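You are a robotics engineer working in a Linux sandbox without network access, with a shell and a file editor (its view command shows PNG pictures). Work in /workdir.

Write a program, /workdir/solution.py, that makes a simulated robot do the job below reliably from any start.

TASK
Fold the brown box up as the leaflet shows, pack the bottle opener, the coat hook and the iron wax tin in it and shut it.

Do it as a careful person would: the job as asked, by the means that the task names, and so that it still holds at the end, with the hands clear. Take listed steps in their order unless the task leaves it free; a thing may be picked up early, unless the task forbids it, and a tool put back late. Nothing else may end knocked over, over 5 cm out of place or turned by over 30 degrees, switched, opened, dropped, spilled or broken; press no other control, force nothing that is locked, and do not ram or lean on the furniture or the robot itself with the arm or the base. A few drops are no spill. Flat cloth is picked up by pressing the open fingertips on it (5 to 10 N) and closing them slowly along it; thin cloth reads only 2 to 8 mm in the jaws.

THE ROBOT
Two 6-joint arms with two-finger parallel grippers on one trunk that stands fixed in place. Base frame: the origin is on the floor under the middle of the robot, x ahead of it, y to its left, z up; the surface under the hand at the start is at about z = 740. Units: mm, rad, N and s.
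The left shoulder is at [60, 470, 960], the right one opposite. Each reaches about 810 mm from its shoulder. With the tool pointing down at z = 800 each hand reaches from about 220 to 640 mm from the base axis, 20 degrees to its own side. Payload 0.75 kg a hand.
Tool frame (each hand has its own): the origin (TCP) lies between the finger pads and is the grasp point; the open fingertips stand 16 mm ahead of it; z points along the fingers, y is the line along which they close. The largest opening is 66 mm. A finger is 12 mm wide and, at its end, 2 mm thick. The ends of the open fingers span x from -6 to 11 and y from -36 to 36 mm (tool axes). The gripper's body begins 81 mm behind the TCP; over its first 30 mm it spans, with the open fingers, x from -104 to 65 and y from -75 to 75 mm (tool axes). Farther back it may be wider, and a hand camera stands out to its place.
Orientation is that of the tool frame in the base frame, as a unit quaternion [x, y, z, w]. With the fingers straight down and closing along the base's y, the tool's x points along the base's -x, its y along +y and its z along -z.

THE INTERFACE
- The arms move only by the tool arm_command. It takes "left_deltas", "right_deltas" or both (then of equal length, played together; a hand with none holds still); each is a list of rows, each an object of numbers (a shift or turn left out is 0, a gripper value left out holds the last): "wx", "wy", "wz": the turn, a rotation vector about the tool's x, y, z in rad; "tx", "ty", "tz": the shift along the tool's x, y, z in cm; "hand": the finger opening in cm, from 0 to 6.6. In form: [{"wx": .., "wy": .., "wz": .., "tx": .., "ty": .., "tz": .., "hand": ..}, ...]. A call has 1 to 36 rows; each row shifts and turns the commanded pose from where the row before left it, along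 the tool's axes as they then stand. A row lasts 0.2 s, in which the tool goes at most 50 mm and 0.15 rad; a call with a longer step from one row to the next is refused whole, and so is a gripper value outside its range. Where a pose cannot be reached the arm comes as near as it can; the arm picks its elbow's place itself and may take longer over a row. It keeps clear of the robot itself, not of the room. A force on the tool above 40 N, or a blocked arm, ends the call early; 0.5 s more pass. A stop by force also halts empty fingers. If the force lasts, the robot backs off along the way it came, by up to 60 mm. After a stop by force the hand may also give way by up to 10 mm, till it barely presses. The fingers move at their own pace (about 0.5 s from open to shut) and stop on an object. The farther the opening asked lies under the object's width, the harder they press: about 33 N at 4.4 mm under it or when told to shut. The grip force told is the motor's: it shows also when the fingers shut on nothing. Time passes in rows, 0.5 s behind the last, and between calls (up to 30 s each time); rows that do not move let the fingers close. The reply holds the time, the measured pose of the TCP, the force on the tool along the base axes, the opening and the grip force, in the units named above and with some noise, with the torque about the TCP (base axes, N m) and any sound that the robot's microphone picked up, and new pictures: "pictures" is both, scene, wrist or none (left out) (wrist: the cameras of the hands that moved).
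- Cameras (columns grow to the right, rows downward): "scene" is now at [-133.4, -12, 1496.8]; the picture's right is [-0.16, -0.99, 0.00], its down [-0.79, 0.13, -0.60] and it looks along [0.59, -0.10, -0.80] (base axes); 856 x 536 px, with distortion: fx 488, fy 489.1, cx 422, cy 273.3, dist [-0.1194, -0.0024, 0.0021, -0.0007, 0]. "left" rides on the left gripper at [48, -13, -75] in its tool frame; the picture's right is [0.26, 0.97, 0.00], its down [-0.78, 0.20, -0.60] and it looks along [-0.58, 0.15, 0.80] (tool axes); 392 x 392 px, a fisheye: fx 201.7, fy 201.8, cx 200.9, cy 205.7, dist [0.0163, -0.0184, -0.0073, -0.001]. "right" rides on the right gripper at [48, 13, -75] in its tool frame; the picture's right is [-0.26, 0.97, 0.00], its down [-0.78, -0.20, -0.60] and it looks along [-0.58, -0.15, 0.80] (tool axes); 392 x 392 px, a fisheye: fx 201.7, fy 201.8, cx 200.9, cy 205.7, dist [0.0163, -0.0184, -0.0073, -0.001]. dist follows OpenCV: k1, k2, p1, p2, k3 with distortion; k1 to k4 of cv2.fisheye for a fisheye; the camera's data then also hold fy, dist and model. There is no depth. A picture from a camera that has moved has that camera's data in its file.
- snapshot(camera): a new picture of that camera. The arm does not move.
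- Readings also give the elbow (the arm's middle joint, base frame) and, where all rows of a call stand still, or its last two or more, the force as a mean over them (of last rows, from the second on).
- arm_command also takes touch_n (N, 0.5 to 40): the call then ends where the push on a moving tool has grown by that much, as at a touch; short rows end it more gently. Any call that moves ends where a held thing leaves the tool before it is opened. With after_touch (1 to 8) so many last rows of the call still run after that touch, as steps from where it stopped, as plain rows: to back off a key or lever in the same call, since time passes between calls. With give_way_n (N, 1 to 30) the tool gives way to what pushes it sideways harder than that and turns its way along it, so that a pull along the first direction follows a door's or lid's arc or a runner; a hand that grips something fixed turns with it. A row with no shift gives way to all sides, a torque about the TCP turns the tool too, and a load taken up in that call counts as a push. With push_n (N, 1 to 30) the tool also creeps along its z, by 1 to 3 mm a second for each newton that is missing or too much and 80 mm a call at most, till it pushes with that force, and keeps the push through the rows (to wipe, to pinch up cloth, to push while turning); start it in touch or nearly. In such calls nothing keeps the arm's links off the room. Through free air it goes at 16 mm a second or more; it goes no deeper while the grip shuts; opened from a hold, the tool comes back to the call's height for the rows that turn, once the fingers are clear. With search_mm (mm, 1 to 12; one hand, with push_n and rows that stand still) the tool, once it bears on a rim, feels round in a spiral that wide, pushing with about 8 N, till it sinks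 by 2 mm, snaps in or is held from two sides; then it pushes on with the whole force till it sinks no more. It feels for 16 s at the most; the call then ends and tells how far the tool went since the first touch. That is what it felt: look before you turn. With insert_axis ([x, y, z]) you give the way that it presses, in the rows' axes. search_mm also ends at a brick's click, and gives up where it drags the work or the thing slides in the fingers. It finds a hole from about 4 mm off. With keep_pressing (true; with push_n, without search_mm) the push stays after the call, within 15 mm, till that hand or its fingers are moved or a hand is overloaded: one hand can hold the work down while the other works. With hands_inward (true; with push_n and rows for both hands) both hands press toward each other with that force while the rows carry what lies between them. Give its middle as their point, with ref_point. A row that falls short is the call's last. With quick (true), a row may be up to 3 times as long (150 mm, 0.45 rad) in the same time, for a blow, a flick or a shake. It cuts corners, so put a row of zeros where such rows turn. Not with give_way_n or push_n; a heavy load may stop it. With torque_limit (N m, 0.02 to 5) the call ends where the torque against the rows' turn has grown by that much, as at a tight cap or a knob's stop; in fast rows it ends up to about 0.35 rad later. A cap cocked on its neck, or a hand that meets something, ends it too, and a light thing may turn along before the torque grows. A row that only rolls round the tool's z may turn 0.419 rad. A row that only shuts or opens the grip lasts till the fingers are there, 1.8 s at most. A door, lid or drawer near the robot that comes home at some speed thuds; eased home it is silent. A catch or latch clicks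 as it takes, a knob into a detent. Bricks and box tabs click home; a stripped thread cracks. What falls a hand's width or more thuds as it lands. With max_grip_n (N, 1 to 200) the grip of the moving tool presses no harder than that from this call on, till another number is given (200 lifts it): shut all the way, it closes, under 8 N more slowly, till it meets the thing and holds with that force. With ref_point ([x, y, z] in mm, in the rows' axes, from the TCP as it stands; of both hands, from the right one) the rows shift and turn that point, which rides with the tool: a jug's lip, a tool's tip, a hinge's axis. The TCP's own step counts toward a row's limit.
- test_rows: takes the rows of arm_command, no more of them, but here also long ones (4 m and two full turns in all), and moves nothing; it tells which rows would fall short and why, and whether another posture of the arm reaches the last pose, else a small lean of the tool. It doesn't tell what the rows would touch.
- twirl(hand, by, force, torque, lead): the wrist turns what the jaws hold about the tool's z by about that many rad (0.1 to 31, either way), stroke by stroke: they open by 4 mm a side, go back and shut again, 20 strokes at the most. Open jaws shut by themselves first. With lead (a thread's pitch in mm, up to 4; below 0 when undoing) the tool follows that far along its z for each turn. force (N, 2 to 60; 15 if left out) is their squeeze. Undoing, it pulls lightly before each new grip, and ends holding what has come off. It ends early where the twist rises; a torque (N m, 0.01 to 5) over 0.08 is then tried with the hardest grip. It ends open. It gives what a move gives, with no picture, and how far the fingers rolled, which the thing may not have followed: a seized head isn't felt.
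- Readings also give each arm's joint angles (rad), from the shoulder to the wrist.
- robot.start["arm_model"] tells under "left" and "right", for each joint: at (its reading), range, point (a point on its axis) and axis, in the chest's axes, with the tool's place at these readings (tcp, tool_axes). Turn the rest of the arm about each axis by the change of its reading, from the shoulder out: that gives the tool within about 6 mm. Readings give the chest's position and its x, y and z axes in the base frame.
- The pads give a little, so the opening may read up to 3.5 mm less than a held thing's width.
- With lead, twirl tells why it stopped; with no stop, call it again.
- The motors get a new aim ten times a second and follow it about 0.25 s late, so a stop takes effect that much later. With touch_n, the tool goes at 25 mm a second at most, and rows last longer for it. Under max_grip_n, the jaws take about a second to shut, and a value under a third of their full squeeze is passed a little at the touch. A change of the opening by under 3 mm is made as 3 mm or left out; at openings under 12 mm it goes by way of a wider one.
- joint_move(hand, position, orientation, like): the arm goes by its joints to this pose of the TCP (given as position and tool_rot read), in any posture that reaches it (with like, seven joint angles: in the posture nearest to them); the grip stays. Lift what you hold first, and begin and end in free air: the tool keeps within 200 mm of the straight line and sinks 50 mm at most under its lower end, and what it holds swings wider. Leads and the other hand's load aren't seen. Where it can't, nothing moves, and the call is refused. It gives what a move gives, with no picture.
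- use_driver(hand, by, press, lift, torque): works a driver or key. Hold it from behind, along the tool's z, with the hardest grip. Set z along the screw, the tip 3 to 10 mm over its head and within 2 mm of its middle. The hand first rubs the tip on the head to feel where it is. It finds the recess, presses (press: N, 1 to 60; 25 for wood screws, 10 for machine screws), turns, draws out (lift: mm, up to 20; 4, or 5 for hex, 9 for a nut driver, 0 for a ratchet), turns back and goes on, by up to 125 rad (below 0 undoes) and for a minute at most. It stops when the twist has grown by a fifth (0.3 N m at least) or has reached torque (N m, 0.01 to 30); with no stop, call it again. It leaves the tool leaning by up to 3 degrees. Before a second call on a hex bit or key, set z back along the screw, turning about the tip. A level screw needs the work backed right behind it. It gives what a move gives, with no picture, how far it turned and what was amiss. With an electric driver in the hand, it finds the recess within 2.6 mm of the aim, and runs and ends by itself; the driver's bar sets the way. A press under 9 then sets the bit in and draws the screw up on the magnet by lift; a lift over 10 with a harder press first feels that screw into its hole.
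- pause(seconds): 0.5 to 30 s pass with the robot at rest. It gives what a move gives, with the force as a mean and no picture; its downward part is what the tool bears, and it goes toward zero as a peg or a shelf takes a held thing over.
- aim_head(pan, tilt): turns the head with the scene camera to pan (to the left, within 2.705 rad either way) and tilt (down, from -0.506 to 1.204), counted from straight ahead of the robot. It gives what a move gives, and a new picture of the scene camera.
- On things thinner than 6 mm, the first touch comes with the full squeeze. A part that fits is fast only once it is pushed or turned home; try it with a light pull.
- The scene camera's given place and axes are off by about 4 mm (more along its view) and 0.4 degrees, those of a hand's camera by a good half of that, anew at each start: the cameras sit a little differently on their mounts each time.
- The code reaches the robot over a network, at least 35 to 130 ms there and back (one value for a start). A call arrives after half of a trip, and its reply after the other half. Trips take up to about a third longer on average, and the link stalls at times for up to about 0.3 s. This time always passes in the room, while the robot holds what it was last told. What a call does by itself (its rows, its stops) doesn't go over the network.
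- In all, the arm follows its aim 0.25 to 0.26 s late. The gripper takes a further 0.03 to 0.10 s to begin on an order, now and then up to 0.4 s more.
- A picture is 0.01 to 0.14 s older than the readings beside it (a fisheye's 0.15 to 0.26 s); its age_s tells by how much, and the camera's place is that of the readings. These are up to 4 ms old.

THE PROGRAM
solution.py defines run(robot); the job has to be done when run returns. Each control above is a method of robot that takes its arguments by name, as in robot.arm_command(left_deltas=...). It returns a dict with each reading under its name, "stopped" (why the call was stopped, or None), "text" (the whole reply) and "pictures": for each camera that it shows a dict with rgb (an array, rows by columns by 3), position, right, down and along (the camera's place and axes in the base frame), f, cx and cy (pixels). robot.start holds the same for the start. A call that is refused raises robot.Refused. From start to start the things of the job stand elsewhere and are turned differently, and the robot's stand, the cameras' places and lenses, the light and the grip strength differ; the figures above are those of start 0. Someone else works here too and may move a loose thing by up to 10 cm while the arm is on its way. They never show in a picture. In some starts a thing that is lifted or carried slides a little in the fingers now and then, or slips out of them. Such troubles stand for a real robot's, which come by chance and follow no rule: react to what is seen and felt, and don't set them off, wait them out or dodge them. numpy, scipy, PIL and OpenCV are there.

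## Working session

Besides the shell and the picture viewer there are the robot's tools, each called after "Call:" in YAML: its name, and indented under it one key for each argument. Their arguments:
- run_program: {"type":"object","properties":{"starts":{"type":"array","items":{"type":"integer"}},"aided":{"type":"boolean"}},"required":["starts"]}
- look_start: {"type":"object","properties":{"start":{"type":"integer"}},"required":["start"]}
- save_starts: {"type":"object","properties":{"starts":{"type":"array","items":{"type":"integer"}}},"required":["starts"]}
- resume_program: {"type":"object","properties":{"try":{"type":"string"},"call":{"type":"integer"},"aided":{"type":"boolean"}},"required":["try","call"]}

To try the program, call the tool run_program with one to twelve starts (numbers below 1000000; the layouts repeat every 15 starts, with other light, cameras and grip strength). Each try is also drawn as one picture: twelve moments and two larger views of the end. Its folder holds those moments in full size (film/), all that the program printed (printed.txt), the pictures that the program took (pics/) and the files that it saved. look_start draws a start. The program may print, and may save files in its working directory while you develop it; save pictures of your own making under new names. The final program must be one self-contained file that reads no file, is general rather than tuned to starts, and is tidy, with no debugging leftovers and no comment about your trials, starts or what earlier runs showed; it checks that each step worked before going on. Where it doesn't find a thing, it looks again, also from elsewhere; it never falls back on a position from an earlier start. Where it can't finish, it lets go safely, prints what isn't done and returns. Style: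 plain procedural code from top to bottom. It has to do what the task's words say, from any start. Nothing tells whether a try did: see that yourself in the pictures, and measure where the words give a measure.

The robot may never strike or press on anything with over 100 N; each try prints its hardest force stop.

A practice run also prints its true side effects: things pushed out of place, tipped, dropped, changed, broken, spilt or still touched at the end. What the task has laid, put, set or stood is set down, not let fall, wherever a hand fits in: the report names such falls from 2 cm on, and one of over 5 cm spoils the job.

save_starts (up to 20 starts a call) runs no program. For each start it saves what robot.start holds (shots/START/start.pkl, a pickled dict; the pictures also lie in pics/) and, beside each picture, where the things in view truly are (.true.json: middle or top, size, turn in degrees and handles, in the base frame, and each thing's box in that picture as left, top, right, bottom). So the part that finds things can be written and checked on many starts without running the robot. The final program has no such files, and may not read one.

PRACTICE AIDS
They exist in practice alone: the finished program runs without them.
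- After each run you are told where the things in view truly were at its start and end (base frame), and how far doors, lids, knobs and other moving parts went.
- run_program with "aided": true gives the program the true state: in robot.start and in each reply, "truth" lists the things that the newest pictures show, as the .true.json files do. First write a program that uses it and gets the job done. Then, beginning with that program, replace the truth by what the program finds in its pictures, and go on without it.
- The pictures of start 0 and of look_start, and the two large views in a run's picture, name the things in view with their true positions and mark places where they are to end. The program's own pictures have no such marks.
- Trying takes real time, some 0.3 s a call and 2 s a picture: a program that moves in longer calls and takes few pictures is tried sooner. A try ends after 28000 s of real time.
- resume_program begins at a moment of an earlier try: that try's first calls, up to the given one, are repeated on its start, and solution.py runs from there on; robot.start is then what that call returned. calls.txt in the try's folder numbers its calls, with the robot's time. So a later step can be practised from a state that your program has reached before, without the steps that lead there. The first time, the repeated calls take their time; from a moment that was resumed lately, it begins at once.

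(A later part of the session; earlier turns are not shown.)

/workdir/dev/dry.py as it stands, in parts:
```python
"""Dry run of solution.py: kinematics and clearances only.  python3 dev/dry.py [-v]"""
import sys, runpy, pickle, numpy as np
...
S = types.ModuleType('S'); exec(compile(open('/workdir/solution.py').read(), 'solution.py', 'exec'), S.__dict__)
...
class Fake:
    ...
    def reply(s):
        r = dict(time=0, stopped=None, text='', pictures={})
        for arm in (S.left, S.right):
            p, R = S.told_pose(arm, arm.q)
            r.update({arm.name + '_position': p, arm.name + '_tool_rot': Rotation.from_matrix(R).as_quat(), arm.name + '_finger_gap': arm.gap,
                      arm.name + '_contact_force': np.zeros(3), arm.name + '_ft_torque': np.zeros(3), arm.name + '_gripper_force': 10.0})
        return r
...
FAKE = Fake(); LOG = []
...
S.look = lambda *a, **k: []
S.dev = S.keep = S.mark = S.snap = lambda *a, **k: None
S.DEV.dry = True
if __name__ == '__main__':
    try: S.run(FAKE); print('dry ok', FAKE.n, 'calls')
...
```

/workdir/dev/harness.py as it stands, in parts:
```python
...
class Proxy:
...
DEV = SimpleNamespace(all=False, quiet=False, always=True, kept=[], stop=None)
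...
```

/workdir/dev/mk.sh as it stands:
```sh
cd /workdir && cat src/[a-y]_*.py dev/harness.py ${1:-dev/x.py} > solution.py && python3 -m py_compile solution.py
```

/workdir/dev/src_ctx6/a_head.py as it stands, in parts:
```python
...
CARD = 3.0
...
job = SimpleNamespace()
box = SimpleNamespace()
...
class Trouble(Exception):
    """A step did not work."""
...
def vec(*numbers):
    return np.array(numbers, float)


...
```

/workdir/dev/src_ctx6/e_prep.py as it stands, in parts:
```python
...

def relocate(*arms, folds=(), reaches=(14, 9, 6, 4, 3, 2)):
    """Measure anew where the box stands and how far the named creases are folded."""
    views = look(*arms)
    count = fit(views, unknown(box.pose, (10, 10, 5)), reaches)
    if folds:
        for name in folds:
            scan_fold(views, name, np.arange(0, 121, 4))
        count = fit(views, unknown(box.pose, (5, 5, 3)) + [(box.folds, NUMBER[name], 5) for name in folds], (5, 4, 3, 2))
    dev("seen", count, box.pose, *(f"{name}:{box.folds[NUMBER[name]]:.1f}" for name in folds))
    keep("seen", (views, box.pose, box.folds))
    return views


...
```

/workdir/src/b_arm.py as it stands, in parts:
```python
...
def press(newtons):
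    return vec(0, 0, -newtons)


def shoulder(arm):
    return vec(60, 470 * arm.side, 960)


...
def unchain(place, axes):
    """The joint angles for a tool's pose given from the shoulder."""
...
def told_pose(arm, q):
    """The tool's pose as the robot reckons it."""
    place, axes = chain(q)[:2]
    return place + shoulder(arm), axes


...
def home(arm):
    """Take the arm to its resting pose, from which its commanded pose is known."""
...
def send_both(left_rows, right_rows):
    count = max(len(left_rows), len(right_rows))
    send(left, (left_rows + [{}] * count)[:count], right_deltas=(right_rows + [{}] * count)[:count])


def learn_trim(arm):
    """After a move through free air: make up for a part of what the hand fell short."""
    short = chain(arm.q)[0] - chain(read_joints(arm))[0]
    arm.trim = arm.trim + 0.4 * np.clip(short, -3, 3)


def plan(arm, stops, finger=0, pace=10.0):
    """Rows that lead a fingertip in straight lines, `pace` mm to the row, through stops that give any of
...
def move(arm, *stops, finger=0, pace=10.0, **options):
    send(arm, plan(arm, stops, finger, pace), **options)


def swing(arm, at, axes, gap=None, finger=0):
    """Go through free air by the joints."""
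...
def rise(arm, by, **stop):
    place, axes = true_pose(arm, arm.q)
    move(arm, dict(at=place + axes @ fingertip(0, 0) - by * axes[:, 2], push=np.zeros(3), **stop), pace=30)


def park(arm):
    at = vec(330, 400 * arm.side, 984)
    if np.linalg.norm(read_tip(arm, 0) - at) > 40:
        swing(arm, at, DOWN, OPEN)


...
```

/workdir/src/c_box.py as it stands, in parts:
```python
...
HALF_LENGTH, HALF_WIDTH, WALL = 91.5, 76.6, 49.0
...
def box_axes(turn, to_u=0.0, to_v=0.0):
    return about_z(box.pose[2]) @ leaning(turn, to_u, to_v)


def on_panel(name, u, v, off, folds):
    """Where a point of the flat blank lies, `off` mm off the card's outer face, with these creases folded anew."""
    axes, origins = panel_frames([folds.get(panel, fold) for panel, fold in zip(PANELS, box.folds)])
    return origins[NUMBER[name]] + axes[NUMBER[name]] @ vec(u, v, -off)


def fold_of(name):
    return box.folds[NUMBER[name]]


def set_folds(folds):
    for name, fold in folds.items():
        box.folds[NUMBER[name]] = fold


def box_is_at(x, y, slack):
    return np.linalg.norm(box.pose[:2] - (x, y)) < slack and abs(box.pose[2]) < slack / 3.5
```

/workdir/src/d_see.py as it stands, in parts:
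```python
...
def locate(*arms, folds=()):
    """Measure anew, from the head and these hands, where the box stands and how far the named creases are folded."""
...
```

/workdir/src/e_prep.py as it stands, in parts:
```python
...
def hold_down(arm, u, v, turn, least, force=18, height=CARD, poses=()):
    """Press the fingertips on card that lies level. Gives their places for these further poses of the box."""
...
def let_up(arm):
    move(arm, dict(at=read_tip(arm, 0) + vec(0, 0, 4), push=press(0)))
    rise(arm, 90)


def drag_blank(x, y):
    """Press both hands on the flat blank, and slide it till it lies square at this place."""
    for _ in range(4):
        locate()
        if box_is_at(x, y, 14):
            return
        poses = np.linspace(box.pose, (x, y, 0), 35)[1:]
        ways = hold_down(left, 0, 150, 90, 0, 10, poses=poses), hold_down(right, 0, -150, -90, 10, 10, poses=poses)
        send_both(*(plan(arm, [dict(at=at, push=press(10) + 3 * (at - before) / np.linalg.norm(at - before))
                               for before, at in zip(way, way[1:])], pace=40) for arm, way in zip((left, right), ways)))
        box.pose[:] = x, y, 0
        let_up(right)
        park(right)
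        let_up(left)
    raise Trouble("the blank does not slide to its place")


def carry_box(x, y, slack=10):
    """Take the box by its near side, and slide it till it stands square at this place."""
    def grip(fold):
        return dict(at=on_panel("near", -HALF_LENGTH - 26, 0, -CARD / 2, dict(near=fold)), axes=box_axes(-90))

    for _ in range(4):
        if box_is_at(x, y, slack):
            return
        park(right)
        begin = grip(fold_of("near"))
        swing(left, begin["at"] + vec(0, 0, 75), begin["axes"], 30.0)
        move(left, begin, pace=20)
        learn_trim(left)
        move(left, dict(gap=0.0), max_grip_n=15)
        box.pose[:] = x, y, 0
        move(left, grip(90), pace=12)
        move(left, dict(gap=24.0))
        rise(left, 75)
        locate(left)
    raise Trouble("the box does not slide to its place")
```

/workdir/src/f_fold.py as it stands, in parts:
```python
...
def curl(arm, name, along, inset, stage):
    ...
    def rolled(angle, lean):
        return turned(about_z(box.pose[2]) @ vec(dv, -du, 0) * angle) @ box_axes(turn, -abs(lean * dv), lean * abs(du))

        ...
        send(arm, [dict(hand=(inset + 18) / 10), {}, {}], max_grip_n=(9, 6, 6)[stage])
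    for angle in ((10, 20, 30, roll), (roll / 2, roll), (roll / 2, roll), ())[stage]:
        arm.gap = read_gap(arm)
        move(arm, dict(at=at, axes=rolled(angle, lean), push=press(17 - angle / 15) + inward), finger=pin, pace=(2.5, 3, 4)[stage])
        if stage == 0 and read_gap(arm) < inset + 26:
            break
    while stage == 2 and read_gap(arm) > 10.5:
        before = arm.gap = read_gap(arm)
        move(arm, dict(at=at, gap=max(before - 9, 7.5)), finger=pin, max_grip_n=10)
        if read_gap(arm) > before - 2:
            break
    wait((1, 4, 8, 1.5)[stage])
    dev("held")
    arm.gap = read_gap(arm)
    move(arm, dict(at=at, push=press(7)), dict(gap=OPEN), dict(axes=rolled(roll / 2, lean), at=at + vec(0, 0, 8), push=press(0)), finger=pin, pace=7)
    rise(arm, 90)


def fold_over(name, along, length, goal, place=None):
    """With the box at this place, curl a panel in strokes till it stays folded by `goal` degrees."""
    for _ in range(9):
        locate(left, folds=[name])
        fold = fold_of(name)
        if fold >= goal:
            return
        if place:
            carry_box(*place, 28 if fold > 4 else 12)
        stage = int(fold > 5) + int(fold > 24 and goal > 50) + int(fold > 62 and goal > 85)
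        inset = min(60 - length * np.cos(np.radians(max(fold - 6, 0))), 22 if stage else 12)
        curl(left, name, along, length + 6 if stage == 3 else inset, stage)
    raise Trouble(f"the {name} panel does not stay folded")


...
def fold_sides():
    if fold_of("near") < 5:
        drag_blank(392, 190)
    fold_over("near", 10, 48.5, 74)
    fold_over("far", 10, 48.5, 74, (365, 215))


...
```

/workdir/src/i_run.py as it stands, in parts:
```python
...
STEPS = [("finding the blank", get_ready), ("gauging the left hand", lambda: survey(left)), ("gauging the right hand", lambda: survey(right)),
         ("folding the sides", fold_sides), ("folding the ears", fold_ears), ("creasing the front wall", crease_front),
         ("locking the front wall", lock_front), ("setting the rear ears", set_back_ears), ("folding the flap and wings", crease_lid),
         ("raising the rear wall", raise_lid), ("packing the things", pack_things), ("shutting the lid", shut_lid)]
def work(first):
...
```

```bash
cd /workdir && python3 - <<'EOF'
s=open('src/e_prep.py').read()
i=s.index('def drag_blank')
s=s[:i]+'''def drag_blank(x, y):
    """Press both hands on the flat blank, and slide it."""
    poses = np.linspace(box.pose, (x, y, 0), 35)[1:]
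    park(right)
    ways = hold_down(left, 0, 150, 90, 0, 10, poses=poses), hold_down(right, 0, -150, -90, 10, 10, poses=poses)
    send_both(*(plan(arm, [dict(at=at, push=press(10) + 3 * (at - before) / np.linalg.norm(at - before))
                           for before, at in zip(way, way[1:])], pace=40) for arm, way in zip((left, right), ways)))
    box.pose[:] = x, y, 0
    let_up(right)
    park(right)
    let_up(left)


def carry_box(x, y):
    """Take the box by its near side, and slide it."""
    def grip(fold):
        return dict(at=on_panel("near", -HALF_LENGTH - 26, 0, -CARD / 2, dict(near=fold)), axes=box_axes(-90))

    begin = grip(fold_of("near"))
    park(right)
    swing(left, begin["at"] + vec(0, 0, 75), begin["axes"], 30.0)
    move(left, begin, pace=20)
    learn_trim(left)
    move(left, dict(gap=0.0), max_grip_n=15)
    box.pose[:] = x, y, 0
    move(left, grip(90), pace=12)
    move(left, dict(gap=24.0))
    rise(left, 75)


def place_box(x, y, slack=12):
    """See that the box stands square at this place."""
    for _ in range(4):
        if np.linalg.norm(box.pose[:2] - (x, y)) < slack and abs(box.pose[2]) < slack / 3.5:
            return
        if fold_of("near") < 65:
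            drag_blank(x, y)
        else:
            carry_box(x, y)
        locate(left)
    raise Trouble("the box does not slide to its place")

'''
open('src/e_prep.py','w').write(s)
s=open('src/c_box.py').read()
s=s[:s.index('\ndef box_is_at')]
open('src/c_box.py','w').write(s)
for f in ('f_fold','g_shut','h_pack'):
    s=open(f'src/{f}.py').read().replace('carry_box(','place_box(')
    s=s.replace('''    if fold_of("near") < 5:
        drag_blank(392, 190)
    fold_over("near", 10, 48.5, 74)
''','''    fold_over("near", 10, 48.5, 74, (392, 190))
''').replace('goal, place=None)','goal, place)').replace('''        if place:
            place_box(*place, 28 if fold > 4 else 12)''','''        place_box(*place, 28 if fold > 4 else 14)''')
    open(f'src/{f}.py','w').write(s)
s=open('dev/dry.py').read()
i=s.index('def relocate'); j=s.index('S.dev = S.keep')
s=s[:i]+'''def locate(*a, folds=(), **k):
    return []
S.locate = locate
old_curl = S.curl
def curl(arm, name, *a):
    old_curl(arm, name, *a); f = S.fold_of(name); S.set_folds({name: 8 if f < 4 else 32 if f < 20 else 82 if f < 60 else 99})
S.curl = curl
S.Proxy.changes = lambda *a: ''
'''+s[j:]
s=s.replace("arm.name + '_finger_gap': arm.gap,","arm.name + '_finger_gap': max(arm.gap, 2.2),").replace("text='',","text='click',")
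s=s.replace("            p, R = S.told_pose(arm, arm.q)\n","            if not hasattr(arm, 'q'): arm.q, arm.gap = S.unchain(S.vec(330, 400 * arm.side, 1000) - S.shoulder(arm), S.DOWN), 66.0\n            p, R = S.told_pose(arm, arm.q)\n")
i=s.index("if __name__")
s=s[:i]+'''def start(pose):
    S.begin(FAKE); S.job.robot = FAKE; S.box.pose[:] = pose
    for arm in (S.left, S.right):
        vars(arm).pop('q', None); S.home(arm)
LAYOUTS = [(433,10,-1),(424,103,31),(448,73,-21),(419,82,-3),(441,74,15),(367,11,-18),(399,69,5),(323,109,2),(441,164,0),(410,57,7),(406,96,34),(424,92,-15),(431,54,4),(413,79,10),(431,166,5)]
if __name__ == '__main__':
    import traceback
    def guarded(f, *a):
        try: f(*a)
        except S.Trouble as e: print('TROUBLE', e, [f'{f.name}:{f.lineno}' for f in traceback.extract_tb(e.__traceback__)][1:-1])
    if 'drag' in sys.argv:
        for pose in LAYOUTS: print(pose); start(pose); guarded(S.place_box, 392, 190)
    start((392, 190, 0))
    for what, step in S.STEPS[3:]:
        if 'packing' not in what: print('--', what); guarded(step)
'''
open('dev/dry.py','w').write(s)
EOF
sh dev/mk.sh; python3 dev/dry.py drag | grep -v "shut_lid.*lid="
```

```text
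(433, 10, -1)
left send_both:238 eye~other.eye=22
(424, 103, 31)
(448, 73, -21)
(419, 82, -3)
(441, 74, 15)
(367, 11, -18)
left send_both:238 eye~other.eye=6
(399, 69, 5)
(323, 109, 2)
(441, 164, 0)
(410, 57, 7)
(406, 96, 34)
(424, 92, -15)
(431, 54, 4)
(413, 79, 10)
(431, 166, 5)
-- folding the sides
left curl:747 rail~stand=23
left curl:750 rail~stand=24
left curl:752 rail~stand=24
-- folding the ears
left fold_ear:810 eye~other.eye=28
left fold_ear:816 eye~other.eye=28
left fold_ear:817 eye~other.eye=28
left fold_ear:810 d405~other.eye=13 d405~other.wrist=21 d405~other.rail=25
left fold_ear:816 d405~other.eye=13
left fold_ear:817 d405~other.eye=13
-- creasing the front wall
left curl:760 rail~table=20
left curl:771 rail~table=20
left curl:765 rail~table=18
left curl:765 rail~table=14
left curl:765 rail~floor=7 rail~table=10
left curl:765 rail~floor=4 rail~table=7
left curl:765 rail~floor=0 rail~table=3 d405~far=6
left curl:765 rail~floor=0 rail~table=1 d405~far=5
left curl:771 rail~floor=0 rail~table=1 d405~far=5
-- locking the front wall
right roll_front:846 rail~other.eye=20
right roll_front:846 rail~other.eye=21
right roll_front:848 rail~other.eye=23
right roll_front:852 rail~other.eye=29
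-- setting the rear ears
left fold_ear:810 d405~other.eye=17
left fold_ear:811 d405~other.eye=24
left fold_ear:815 d405~other.eye=24
left fold_ear:816 d405~other.eye=18
-- folding the flap and wings
left curl:738 rail~stand=25
left curl:747 rail~stand=25
left curl:747 rail~stand=23
left curl:747 rail~stand=21
left curl:750 rail~stand=22
left curl:752 rail~stand=22
-- raising the rear wall
left raise_lid:934 rail~other.forearm=16
left raise_lid:937 rail~other.forearm=22
-- shutting the lid
left send_both:238 rail~lid=2
left send_both:238 rail~lid=7
```

```bash
cd /workdir && python3 - <<'EOF'
s=open('src/f_fold.py').read()
s=s.replace('''        move(arm, dict(at=at, gap=max(before - 9, 7.5)), finger=pin, max_grip_n=10)
''','''        gap = max(before - 9, 7.5)
        move(arm, dict(at=at, axes=rolled(min(roll, 40 + gap / 2.5), lean), gap=gap), finger=pin, max_grip_n=10)
''')
open('src/f_fold.py','w').write(s)
EOF
cat > dev/x.py <<'EOF'
def run(robot):
    begin(robot); DEV.stop = 'folding the sides'
    work(0); place_box(392, 190, 14)
EOF
sh dev/mk.sh; python3 dev/dry.py | grep -A8 "creasing the front"
```

```text
-- creasing the front wall
left curl:760 rail~table=20
left curl:772 rail~table=20
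left curl:766 rail~table=18
left curl:766 rail~table=14
left curl:766 rail~floor=9 rail~table=12
left curl:766 rail~table=16
left curl:766 rail~table=20
-- locking the front wall
```

Call:
run_program:
  starts: [1,5,7,10]
  aided: true

```text
start 1: the program ran to its end; ended at 263 s after 193 calls; force stops 0; side effects: none; picture: runs/060_start1/film.png
truly, at the start (base frame, mm): brown box middle [424.0, 103.0, 741.0], turned 31.0 degrees; bottle opener middle [426.0, -146.0, 748.0], turned -125.0 degrees; brown box inside top [423.0, 105.0, 743.0], turned 31.0 degrees; coat hook middle [578.0, -239.0, 749.0], turned -35.0 degrees; iron wax tin middle [378.0, -281.0, 749.0], turned 72.0 degrees; brown box left side middle [324.0, 44.0, 741.0], turned to 0.0 degrees (shut 90.0, open 0.0); brown box left back ear middle [273.0, 130.0, 741.0], turned to 0.0 degrees (shut 90.0, open 0.0); brown box back wall middle [372.0, 190.0, 741.0], turned to -0.0 degrees (shut 90.0, open 0.0); brown box left front ear middle [377.0, -44.0, 741.0], turned to -0.0 degrees (shut 90.0, open 0.0); brown box front wall middle [476.0, 16.0, 741.0], turned to -0.0 degrees (shut 90.0, open 0.0); brown box left lid wing middle [230.0, 221.0, 741.0], turned to 0.0 degrees (shut 90.0, open 0.0); brown box wall top middle [490.0, -8.0, 741.0], turned to -0.0 degrees (shut 90.0, open 0.0); brown box lid middle [323.0, 273.0, 741.0], turned to -0.0 degrees (shut 90.0, open 0.0); brown box right side middle [524.0, 163.0, 741.0], turned to 0.0 degrees (shut 90.0, open 0.0); brown box right back ear middle [472.0, 249.0, 741.0], turned to 0.0 degrees (shut 90.0, open 0.0); brown box inner wall middle [504.0, -31.0, 741.0], turned to -0.0 degrees (shut 90.0, open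 0.0)
truly, at the end (base frame, mm): brown box middle [398.0, 188.0, 742.0], turned 1.0 degrees; bottle opener middle [426.0, -146.0, 748.0], turned -125.0 degrees; brown box inside top [398.0, 190.0, 743.0], turned 1.0 degrees; coat hook middle [578.0, -239.0, 749.0], turned -35.0 degrees; iron wax tin middle [378.0, -281.0, 749.0], turned 72.0 degrees; brown box lid middle [392.0, 386.0, 741.0], turned to 0.0 degrees (shut 90.0, open 0.0); brown box back wall middle [395.0, 290.0, 742.0], turned to -0.0 degrees (shut 90.0, open 0.0); brown box left lid wing middle [287.0, 386.0, 742.0], turned to 0.2 degrees (shut 90.0, open 0.0); brown box right lid wing middle [498.0, 392.0, 742.0], turned to 0.2 degrees (shut 90.0, open 0.0); brown box right back ear middle [511.0, 292.0, 742.0], turned to 0.0 degrees (shut 90.0, open 0.0); brown box left back ear middle [279.0, 286.0, 742.0], turned to 0.0 degrees (shut 90.0, open 0.0); brown box lid flap middle [390.0, 477.0, 742.0], turned to 0.4 degrees (shut 90.0, open 0.0); brown box right side middle [514.0, 192.0, 742.0], turned to 0.1 degrees (shut 90.0, open 0.0); brown box left side middle [281.0, 185.0, 742.0], turned to 0.0 degrees (shut 90.0, open 0.0); brown box front wall middle [400.0, 87.0, 742.0], turned to 0.0 degrees (shut 90.0, open 0.0); brown box right front ear middle [516.0, 89.0, 742.0], turned to 0.0 degrees (shut 90.0, open 0.0)
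truly, parts that move: brown box left side turns from 90 (shut) to 0 (open) degrees: 0 at the start, 0 to 0 on the way, 0 at the end; brown box left back ear turns from 90 (shut) to 0 (open) degrees: 0 at the start, 0 to 0 on the way, 0 at the end; brown box back wall turns from 90 (shut) to 0 (open) degrees: -0 at the start, -0.1 to -0 on the way, -0 at the end; brown box left front ear turns from 90 (shut) to 0 (open) degrees: -0 at the start, -0 to -0 on the way, 0 at the end; brown box front wall turns from 90 (shut) to 0 (open) degrees: -0 at the start, -0 to -0 on the way, 0 at the end; brown box left lid wing turns from 90 (shut) to 0 (open) degrees: 0 at the start, 0 to 0.2 on the way, 0.2 at the end; brown box wall top turns from 90 (shut) to 0 (open) degrees: -0 at the start, -0.1 to -0 on the way, -0.1 at the end; brown box lid turns from 90 (shut) to 0 (open) degrees: -0 at the start, -0 to 0.1 on the way, 0 at the end
MARK 1 call=4 t=4 box=424,103,0/31/0
#6 seen 144 0.005 0.98 [434.6  96.4  30.4] 
#30 seen 111 0.004 0.87 [433.2  95.4  30.4] 
#41 touch 2.1 
#41 survey 2.9 [-0.5  0.2  0.2  3.1  0.7  0.1  2.6 -2.4 -2.  -0.3 -0.4  0.1 -1.4  0.6 -0.1  0.1  0.1] [426.8 104.2  31.1] 1140 
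#43 seen 259 0.008 0.96 [426.8 104.3  31.1] 
MARK 2 call=43 t=54 
#45 seen 260 0.008 0.96 [426.8 104.3  31.1] 
#69 seen 218 0.009 0.84 [426.9 104.2  31.1] 
Trouble in gauging the right hand: the box is out of the right hand's reach
#69 where ['<lambda>:1224', 'survey:650', 'least_lean:306'] 
#75 seen 260 0.008 0.96 [426.8 104.3  31.1] 
#99 seen 215 0.009 0.84 [426.9 104.2  31.1] 
Trouble in gauging the right hand: the box is out of the right hand's reach
#99 where ['<lambda>:1224', 'survey:650', 'least_lean:306'] 
#105 seen 259 0.008 0.96 [426.8 104.3  31.1] 
#129 seen 219 0.009 0.84 [426.9 104.2  31.1] 
Trouble in gauging the right hand: the box is out of the right hand's reach
#129 where ['<lambda>:1224', 'survey:650', 'least_lean:306'] 
#135 seen 260 0.008 0.96 [426.8 104.3  31.1] 
#159 seen 221 0.009 0.84 [426.9 104.2  31.1] 
Trouble in gauging the right hand: the box is out of the right hand's reach
#159 where ['<lambda>:1224', 'survey:650', 'least_lean:306'] 
Not done: gauging the right hand, folding the sides, folding the ears, creasing the front wall, locking the front wall, setting the rear ears, folding the flap and wings, raising the rear wall, packing the things, shutting the lid
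#178 seen 296 0.008 0.97 [397.6 180.5   5.8] box=396,180,1/5/0
#193 seen 315 0.010 0.96 [399.4 188.8   1.9] box=398,188,1/1/0

start 5: the program ran to its end; ended at 131 s after 97 calls; force stops 0; side effects: none; picture: runs/060_start5/film.png
truly, at the start (base frame, mm): brown box middle [367.0, 11.0, 741.0], turned -18.0 degrees; bottle opener middle [563.0, -195.0, 748.0], turned -20.0 degrees; brown box inside top [367.0, 13.0, 743.0], turned -18.0 degrees; coat hook middle [404.0, -214.0, 749.0], turned 166.0 degrees; iron wax tin middle [265.0, -255.0, 749.0], turned 66.0 degrees; brown box right front ear middle [444.0, -123.0, 741.0], turned to -0.0 degrees (shut 90.0, open 0.0); brown box inner wall middle [317.0, -137.0, 741.0], turned to -0.0 degrees (shut 90.0, open 0.0); brown box wall top middle [326.0, -111.0, 741.0], turned to -0.0 degrees (shut 90.0, open 0.0); brown box left side middle [256.0, 48.0, 741.0], turned to 0.0 degrees (shut 90.0, open 0.0); brown box front wall middle [334.0, -85.0, 741.0], turned to -0.0 degrees (shut 90.0, open 0.0); brown box left front ear middle [224.0, -49.0, 741.0], turned to -0.0 degrees (shut 90.0, open 0.0); brown box left back ear middle [288.0, 143.0, 741.0], turned to 0.0 degrees (shut 90.0, open 0.0); brown box back wall middle [399.0, 107.0, 741.0], turned to -0.0 degrees (shut 90.0, open 0.0); brown box right side middle [477.0, -26.0, 741.0], turned to 0.0 degrees (shut 90.0, open 0.0); brown box left lid wing middle [330.0, 235.0, 741.0], turned to 0.0 degrees (shut 90.0, open 0.0); brown box lid middle [429.0, 198.0, 741.0], turned to 0.0 degrees (shut 90.0, open 0.0)
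truly, at the end (base frame, mm): brown box middle [394.0, 181.0, 742.0], turned -3.0 degrees; bottle opener middle [563.0, -195.0, 748.0], turned -20.0 degrees; brown box inside top [394.0, 183.0, 743.0], turned -3.0 degrees; coat hook middle [404.0, -214.0, 749.0], turned 166.0 degrees; iron wax tin middle [265.0, -255.0, 749.0], turned 66.0 degrees; brown box lid middle [402.0, 378.0, 741.0], turned to 0.0 degrees (shut 90.0, open 0.0); brown box back wall middle [398.0, 282.0, 741.0], turned to 0.0 degrees (shut 90.0, open 0.0); brown box left lid wing middle [297.0, 386.0, 742.0], turned to 0.5 degrees (shut 90.0, open 0.0); brown box lid flap middle [406.0, 470.0, 742.0], turned to 0.4 degrees (shut 90.0, open 0.0); brown box left back ear middle [282.0, 287.0, 742.0], turned to 0.1 degrees (shut 90.0, open 0.0); brown box right lid wing middle [508.0, 377.0, 742.0], turned to 0.2 degrees (shut 90.0, open 0.0); brown box right back ear middle [514.0, 277.0, 742.0], turned to 0.1 degrees (shut 90.0, open 0.0); brown box left side middle [278.0, 186.0, 742.0], turned to 0.0 degrees (shut 90.0, open 0.0); brown box right side middle [510.0, 176.0, 742.0], turned to 0.0 degrees (shut 90.0, open 0.0); brown box front wall middle [389.0, 80.0, 742.0], turned to -0.0 degrees (shut 90.0, open 0.0); brown box left front ear middle [273.0, 84.0, 742.0], turned to 0.0 degrees (shut 90.0, open 0.0)
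truly, parts that move: brown box right front ear turns from 90 (shut) to 0 (open) degrees: -0 at the start, -0 to -0 on the way, 0 at the end; brown box inner wall turns from 90 (shut) to 0 (open) degrees: -0 at the start, -0 to 0.2 on the way, 0.2 at the end; brown box wall top turns from 90 (shut) to 0 (open) degrees: -0 at the start, -0.2 to -0 on the way, -0.2 at the end; brown box left side turns from 90 (shut) to 0 (open) degrees: 0 at the start, 0 to 0 on the way, 0 at the end; brown box front wall turns from 90 (shut) to 0 (open) degrees: -0 at the start, -0 to -0 on the way, -0 at the end; brown box left front ear turns from 90 (shut) to 0 (open) degrees: -0 at the start, -0 to -0 on the way, 0 at the end; brown box left back ear turns from 90 (shut) to 0 (open) degrees: 0 at the start, 0 to 0.1 on the way, 0.1 at the end; brown box back wall turns from 90 (shut) to 0 (open) degrees: -0 at the start, -0.1 to -0 on the way, 0 at the end
MARK 1 call=4 t=5 box=367,11,0/-18/0
#6 seen 245 0.007 0.97 [364.7  15.1 -18.7] 
#30 seen 197 0.006 0.88 [364.4  14.5 -18.7] 
#41 touch 2.9 box=366,12,0/-18/0
#41 survey 3.0 [ 0.2  0.6 -0.1 -0.5 -0.3 -0.7  0.2 -0.9 -0.6 -0.5 -0.4 -0.2 -0.2  3.4 -0.4  0.1  0.1] [368.5   9.3 -18.2] 1405 
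#43 seen 299 0.008 0.96 [368.2   9.7 -18.2] 
MARK 2 call=43 t=53 
#45 seen 299 0.008 0.96 [368.2   9.7 -18.2] 
#69 seen 241 0.006 0.90 [368.2   9.8 -18.2] 
#80 touch 1.7 box=366,11,1/-18/0
#80 survey 2.7 [ 0.7  0.   0.1 -1.7  0.7 -2.3  7.   0.1  1.8  0.1  0.3  0.7  1.3  2.  -0.3 -0.1 -0.1] [368.2   9.8 -18.2] 1431 
#82 seen 300 0.008 0.96 [368.    9.6 -18.2] 
MARK 3 call=82 t=102 
#97 seen 407 0.013 0.96 [395.2 178.3  -2.3] box=394,181,1/-3/0

start 7: the program ran to its end; ended at 128 s after 96 calls; force stops 0; side effects: none; picture: runs/060_start7/film.png
truly, at the start (base frame, mm): brown box middle [323.0, 109.0, 741.0], turned 2.0 degrees; bottle opener middle [255.0, -104.0, 748.0], turned 165.0 degrees; brown box inside top [323.0, 111.0, 743.0], turned 2.0 degrees; coat hook middle [462.0, -233.0, 749.0], turned 172.0 degrees; iron wax tin middle [338.0, -226.0, 749.0], turned -113.0 degrees; brown box inner wall middle [328.0, -47.0, 741.0], turned to -0.0 degrees (shut 90.0, open 0.0); brown box wall top middle [327.0, -20.0, 741.0], turned to -0.0 degrees (shut 90.0, open 0.0); brown box left side middle [207.0, 106.0, 741.0], turned to 0.0 degrees (shut 90.0, open 0.0); brown box front wall middle [326.0, 8.0, 741.0], turned to -0.0 degrees (shut 90.0, open 0.0); brown box left front ear middle [211.0, 3.0, 741.0], turned to -0.0 degrees (shut 90.0, open 0.0); brown box back wall middle [320.0, 211.0, 741.0], turned to -0.0 degrees (shut 90.0, open 0.0); brown box right front ear middle [442.0, 11.0, 741.0], turned to -0.0 degrees (shut 90.0, open 0.0); brown box left back ear middle [204.0, 206.0, 741.0], turned to 0.0 degrees (shut 90.0, open 0.0); brown box right side middle [439.0, 113.0, 741.0], turned to 0.0 degrees (shut 90.0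, open 0.0); brown box right back ear middle [436.0, 214.0, 741.0], turned to 0.0 degrees (shut 90.0, open 0.0); brown box lid middle [317.0, 306.0, 741.0], turned to 0.0 degrees (shut 90.0, open 0.0)
truly, at the end (base frame, mm): brown box middle [394.0, 188.0, 742.0], turned 1.0 degrees; bottle opener middle [255.0, -104.0, 748.0], turned 165.0 degrees; brown box inside top [394.0, 190.0, 743.0], turned 1.0 degrees; coat hook middle [462.0, -233.0, 749.0], turned 172.0 degrees; iron wax tin middle [338.0, -226.0, 749.0], turned -113.0 degrees; brown box lid middle [391.0, 386.0, 741.0], turned to 0.0 degrees (shut 90.0, open 0.0); brown box back wall middle [393.0, 290.0, 742.0], turned to -0.0 degrees (shut 90.0, open 0.0); brown box right lid wing middle [497.0, 390.0, 742.0], turned to 0.4 degrees (shut 90.0, open 0.0); brown box left lid wing middle [285.0, 387.0, 742.0], turned to 0.2 degrees (shut 90.0, open 0.0); brown box right back ear middle [509.0, 291.0, 742.0], turned to 0.1 degrees (shut 90.0, open 0.0); brown box lid flap middle [390.0, 477.0, 742.0], turned to 0.0 degrees (shut 90.0, open 0.0); brown box left back ear middle [277.0, 287.0, 742.0], turned to 0.1 degrees (shut 90.0, open 0.0); brown box right side middle [510.0, 190.0, 742.0], turned to 0.0 degrees (shut 90.0, open 0.0); brown box left side middle [278.0, 187.0, 742.0], turned to 0.0 degrees (shut 90.0, open 0.0); brown box front wall middle [396.0, 87.0, 742.0], turned to -0.0 degrees (shut 90.0, open 0.0); brown box right front ear middle [512.0, 88.0, 742.0], turned to 0.0 degrees (shut 90.0, open 0.0)
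truly, parts that move: brown box inner wall turns from 90 (shut) to 0 (open) degrees: -0 at the start, -0 to 0.2 on the way, 0.2 at the end; brown box wall top turns from 90 (shut) to 0 (open) degrees: -0 at the start, -0.2 to -0 on the way, -0.2 at the end; brown box left side turns from 90 (shut) to 0 (open) degrees: 0 at the start, 0 to 0 on the way, 0 at the end; brown box front wall turns from 90 (shut) to 0 (open) degrees: -0 at the start, -0 to -0 on the way, -0 at the end; brown box left front ear turns from 90 (shut) to 0 (open) degrees: -0 at the start, -0 to -0 on the way, 0 at the end; brown box back wall turns from 90 (shut) to 0 (open) degrees: -0 at the start, -0 to -0 on the way, -0 at the end; brown box right front ear turns from 90 (shut) to 0 (open) degrees: -0 at the start, -0 to -0 on the way, 0 at the end; brown box left back ear turns from 90 (shut) to 0 (open) degrees: 0 at the start, 0 to 0.1 on the way, 0.1 at the end
MARK 1 call=4 t=4 box=323,109,0/2/0
#6 seen 219 0.004 0.86 [323.5 106.    1.4] 
#30 seen 191 0.003 0.84 [323.5 106.2   1.4] 
#40 touch 4.0 
#40 survey 3.3 [ 0.4  0.8  0.1 -0.8  1.1  1.6  2.6 -1.5 -0.3 -0.7 -0.5  1.1 -1.6 -1.1  0.1 -0.2 -0.2] [321.1 106.6   1.8] 1237 
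#42 seen 227 0.005 0.86 [321.2 106.6   1.8] 
MARK 2 call=42 t=51 
#44 seen 227 0.005 0.86 [321.1 106.6   1.8] 
#68 seen 207 0.004 0.85 [321.3 106.7   1.8] 
#79 touch 2.7 box=323,109,1/2/0
#79 survey 3.0 [-0.9  0.2 -0.2  2.5  1.3 -2.3  0.8 -1.7  0.7  0.1  0.   2.1  0.4  2.7 -0.1  0.1 -0. ] [321.3 106.7   1.8] 1448 
#81 seen 227 0.005 0.86 [321.2 106.5   1.8] 
MARK 3 call=81 t=99 
#96 seen 399 0.008 0.96 [391.8 185.3   1. ] box=394,188,1/1/0

start 10: the program ran to its end; ended at 156 s after 111 calls; force stops 0; side effects: none; picture: runs/060_start10/film.png
truly, at the start (base frame, mm): brown box middle [406.0, 96.0, 741.0], turned 34.0 degrees; bottle opener middle [322.0, -144.0, 748.0], turned 157.0 degrees; brown box inside top [405.0, 97.0, 743.0], turned 34.0 degrees; coat hook middle [400.0, -255.0, 749.0], turned -89.0 degrees; iron wax tin middle [521.0, -321.0, 749.0], turned 31.0 degrees; brown box back wall middle [350.0, 180.0, 741.0], turned to -0.0 degrees (shut 90.0, open 0.0); brown box left back ear middle [254.0, 115.0, 741.0], turned to 0.0 degrees (shut 90.0, open 0.0); brown box left side middle [310.0, 31.0, 741.0], turned to 0.0 degrees (shut 90.0, open 0.0); brown box left front ear middle [367.0, -54.0, 741.0], turned to -0.0 degrees (shut 90.0, open 0.0); brown box lid middle [297.0, 260.0, 741.0], turned to -0.0 degrees (shut 90.0, open 0.0); brown box left lid wing middle [207.0, 204.0, 741.0], turned to 0.0 degrees (shut 90.0, open 0.0); brown box front wall middle [462.0, 11.0, 741.0], turned to -0.0 degrees (shut 90.0, open 0.0); brown box right back ear middle [447.0, 244.0, 741.0], turned to 0.0 degrees (shut 90.0, open 0.0); brown box right side middle [503.0, 160.0, 741.0], turned to 0.0 degrees (shut 90.0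, open 0.0); brown box inner wall middle [493.0, -35.0, 741.0], turned to -0.0 degrees (shut 90.0, open 0.0); brown box wall top middle [478.0, -12.0, 741.0], turned to -0.0 degrees (shut 90.0, open 0.0)
truly, at the end (base frame, mm): brown box middle [394.0, 189.0, 742.0], turned 1.0 degrees; bottle opener middle [322.0, -144.0, 748.0], turned 157.0 degrees; brown box inside top [394.0, 191.0, 743.0], turned 1.0 degrees; coat hook middle [400.0, -255.0, 749.0], turned -89.0 degrees; iron wax tin middle [521.0, -321.0, 749.0], turned 31.0 degrees; brown box lid middle [389.0, 386.0, 741.0], turned to 0.0 degrees (shut 90.0, open 0.0); brown box back wall middle [391.0, 290.0, 742.0], turned to -0.0 degrees (shut 90.0, open 0.0); brown box right lid wing middle [495.0, 392.0, 742.0], turned to 0.6 degrees (shut 90.0, open 0.0); brown box left lid wing middle [283.0, 387.0, 742.0], turned to 0.3 degrees (shut 90.0, open 0.0); brown box right back ear middle [507.0, 292.0, 742.0], turned to 0.1 degrees (shut 90.0, open 0.0); brown box left back ear middle [276.0, 287.0, 742.0], turned to 0.1 degrees (shut 90.0, open 0.0); brown box lid flap middle [387.0, 478.0, 742.0], turned to 0.0 degrees (shut 90.0, open 0.0); brown box right side middle [510.0, 192.0, 742.0], turned to 0.2 degrees (shut 90.0, open 0.0); brown box left side middle [278.0, 186.0, 742.0], turned to 0.1 degrees (shut 90.0, open 0.0); brown box front wall middle [396.0, 88.0, 742.0], turned to 0.0 degrees (shut 90.0, open 0.0); brown box right front ear middle [512.0, 89.0, 742.0], turned to 0.0 degrees (shut 90.0, open 0.0)
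truly, parts that move: brown box back wall turns from 90 (shut) to 0 (open) degrees: -0 at the start, -0.1 to -0 on the way, -0 at the end; brown box left back ear turns from 90 (shut) to 0 (open) degrees: 0 at the start, 0 to 0.1 on the way, 0.1 at the end; brown box left side turns from 90 (shut) to 0 (open) degrees: 0 at the start, 0 to 0.1 on the way, 0.1 at the end; brown box left front ear turns from 90 (shut) to 0 (open) degrees: -0 at the start, -0 to -0 on the way, 0 at the end; brown box lid turns from 90 (shut) to 0 (open) degrees: -0 at the start, -0 to 0.1 on the way, 0 at the end; brown box left lid wing turns from 90 (shut) to 0 (open) degrees: 0 at the start, 0 to 0.3 on the way, 0.3 at the end; brown box front wall turns from 90 (shut) to 0 (open) degrees: -0 at the start, -0.1 to -0 on the way, 0 at the end; brown box right back ear turns from 90 (shut) to 0 (open) degrees: 0 at the start, 0 to 0.1 on the way, 0.1 at the end
MARK 1 call=4 t=4 box=406,96,0/34/0
#6 seen 230 0.004 0.92 [406.4  97.6  34.3] 
#30 seen 193 0.015 0.84 [406.4  97.5  34.3] 
#41 touch 3.2 box=407,96,0/34/0
#41 survey 3.0 [ 0.7  0.5 -0.2 -0.4 -0.1 -2.7 -1.4 -1.4 -2.  -0.2 -0.6  0.7  0.5 -0.3 -0.1  0.2  0.1] [412.1  96.8  34.3] 1199 
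#43 seen 274 0.010 0.91 [412.4  96.8  34.3] 
MARK 2 call=43 t=52 
#45 seen 275 0.010 0.91 [412.4  96.8  34.3] 
#69 seen 242 0.010 0.79 [412.4  96.8  34.3] 
#79 touch 1.6 box=406,95,1/34/0
#79 survey 2.8 [ 1.1  0.  -0.3 -2.  -0.4 -1.2  6.4  1.9 -1.3 -0.1  0.  -0.2  1.9  3.8 -0.1  0.   0.1] [412.4  96.8  34.3] 1378 
#81 seen 272 0.010 0.91 [412.   95.8  34.2] 
MARK 3 call=81 t=100 
#96 seen 397 0.014 0.96 [401.9 179.6   6.3] box=397,179,1/6/0
#111 seen 407 0.013 0.96 [398.3 189.6   2. ] box=394,189,1/1/0
```

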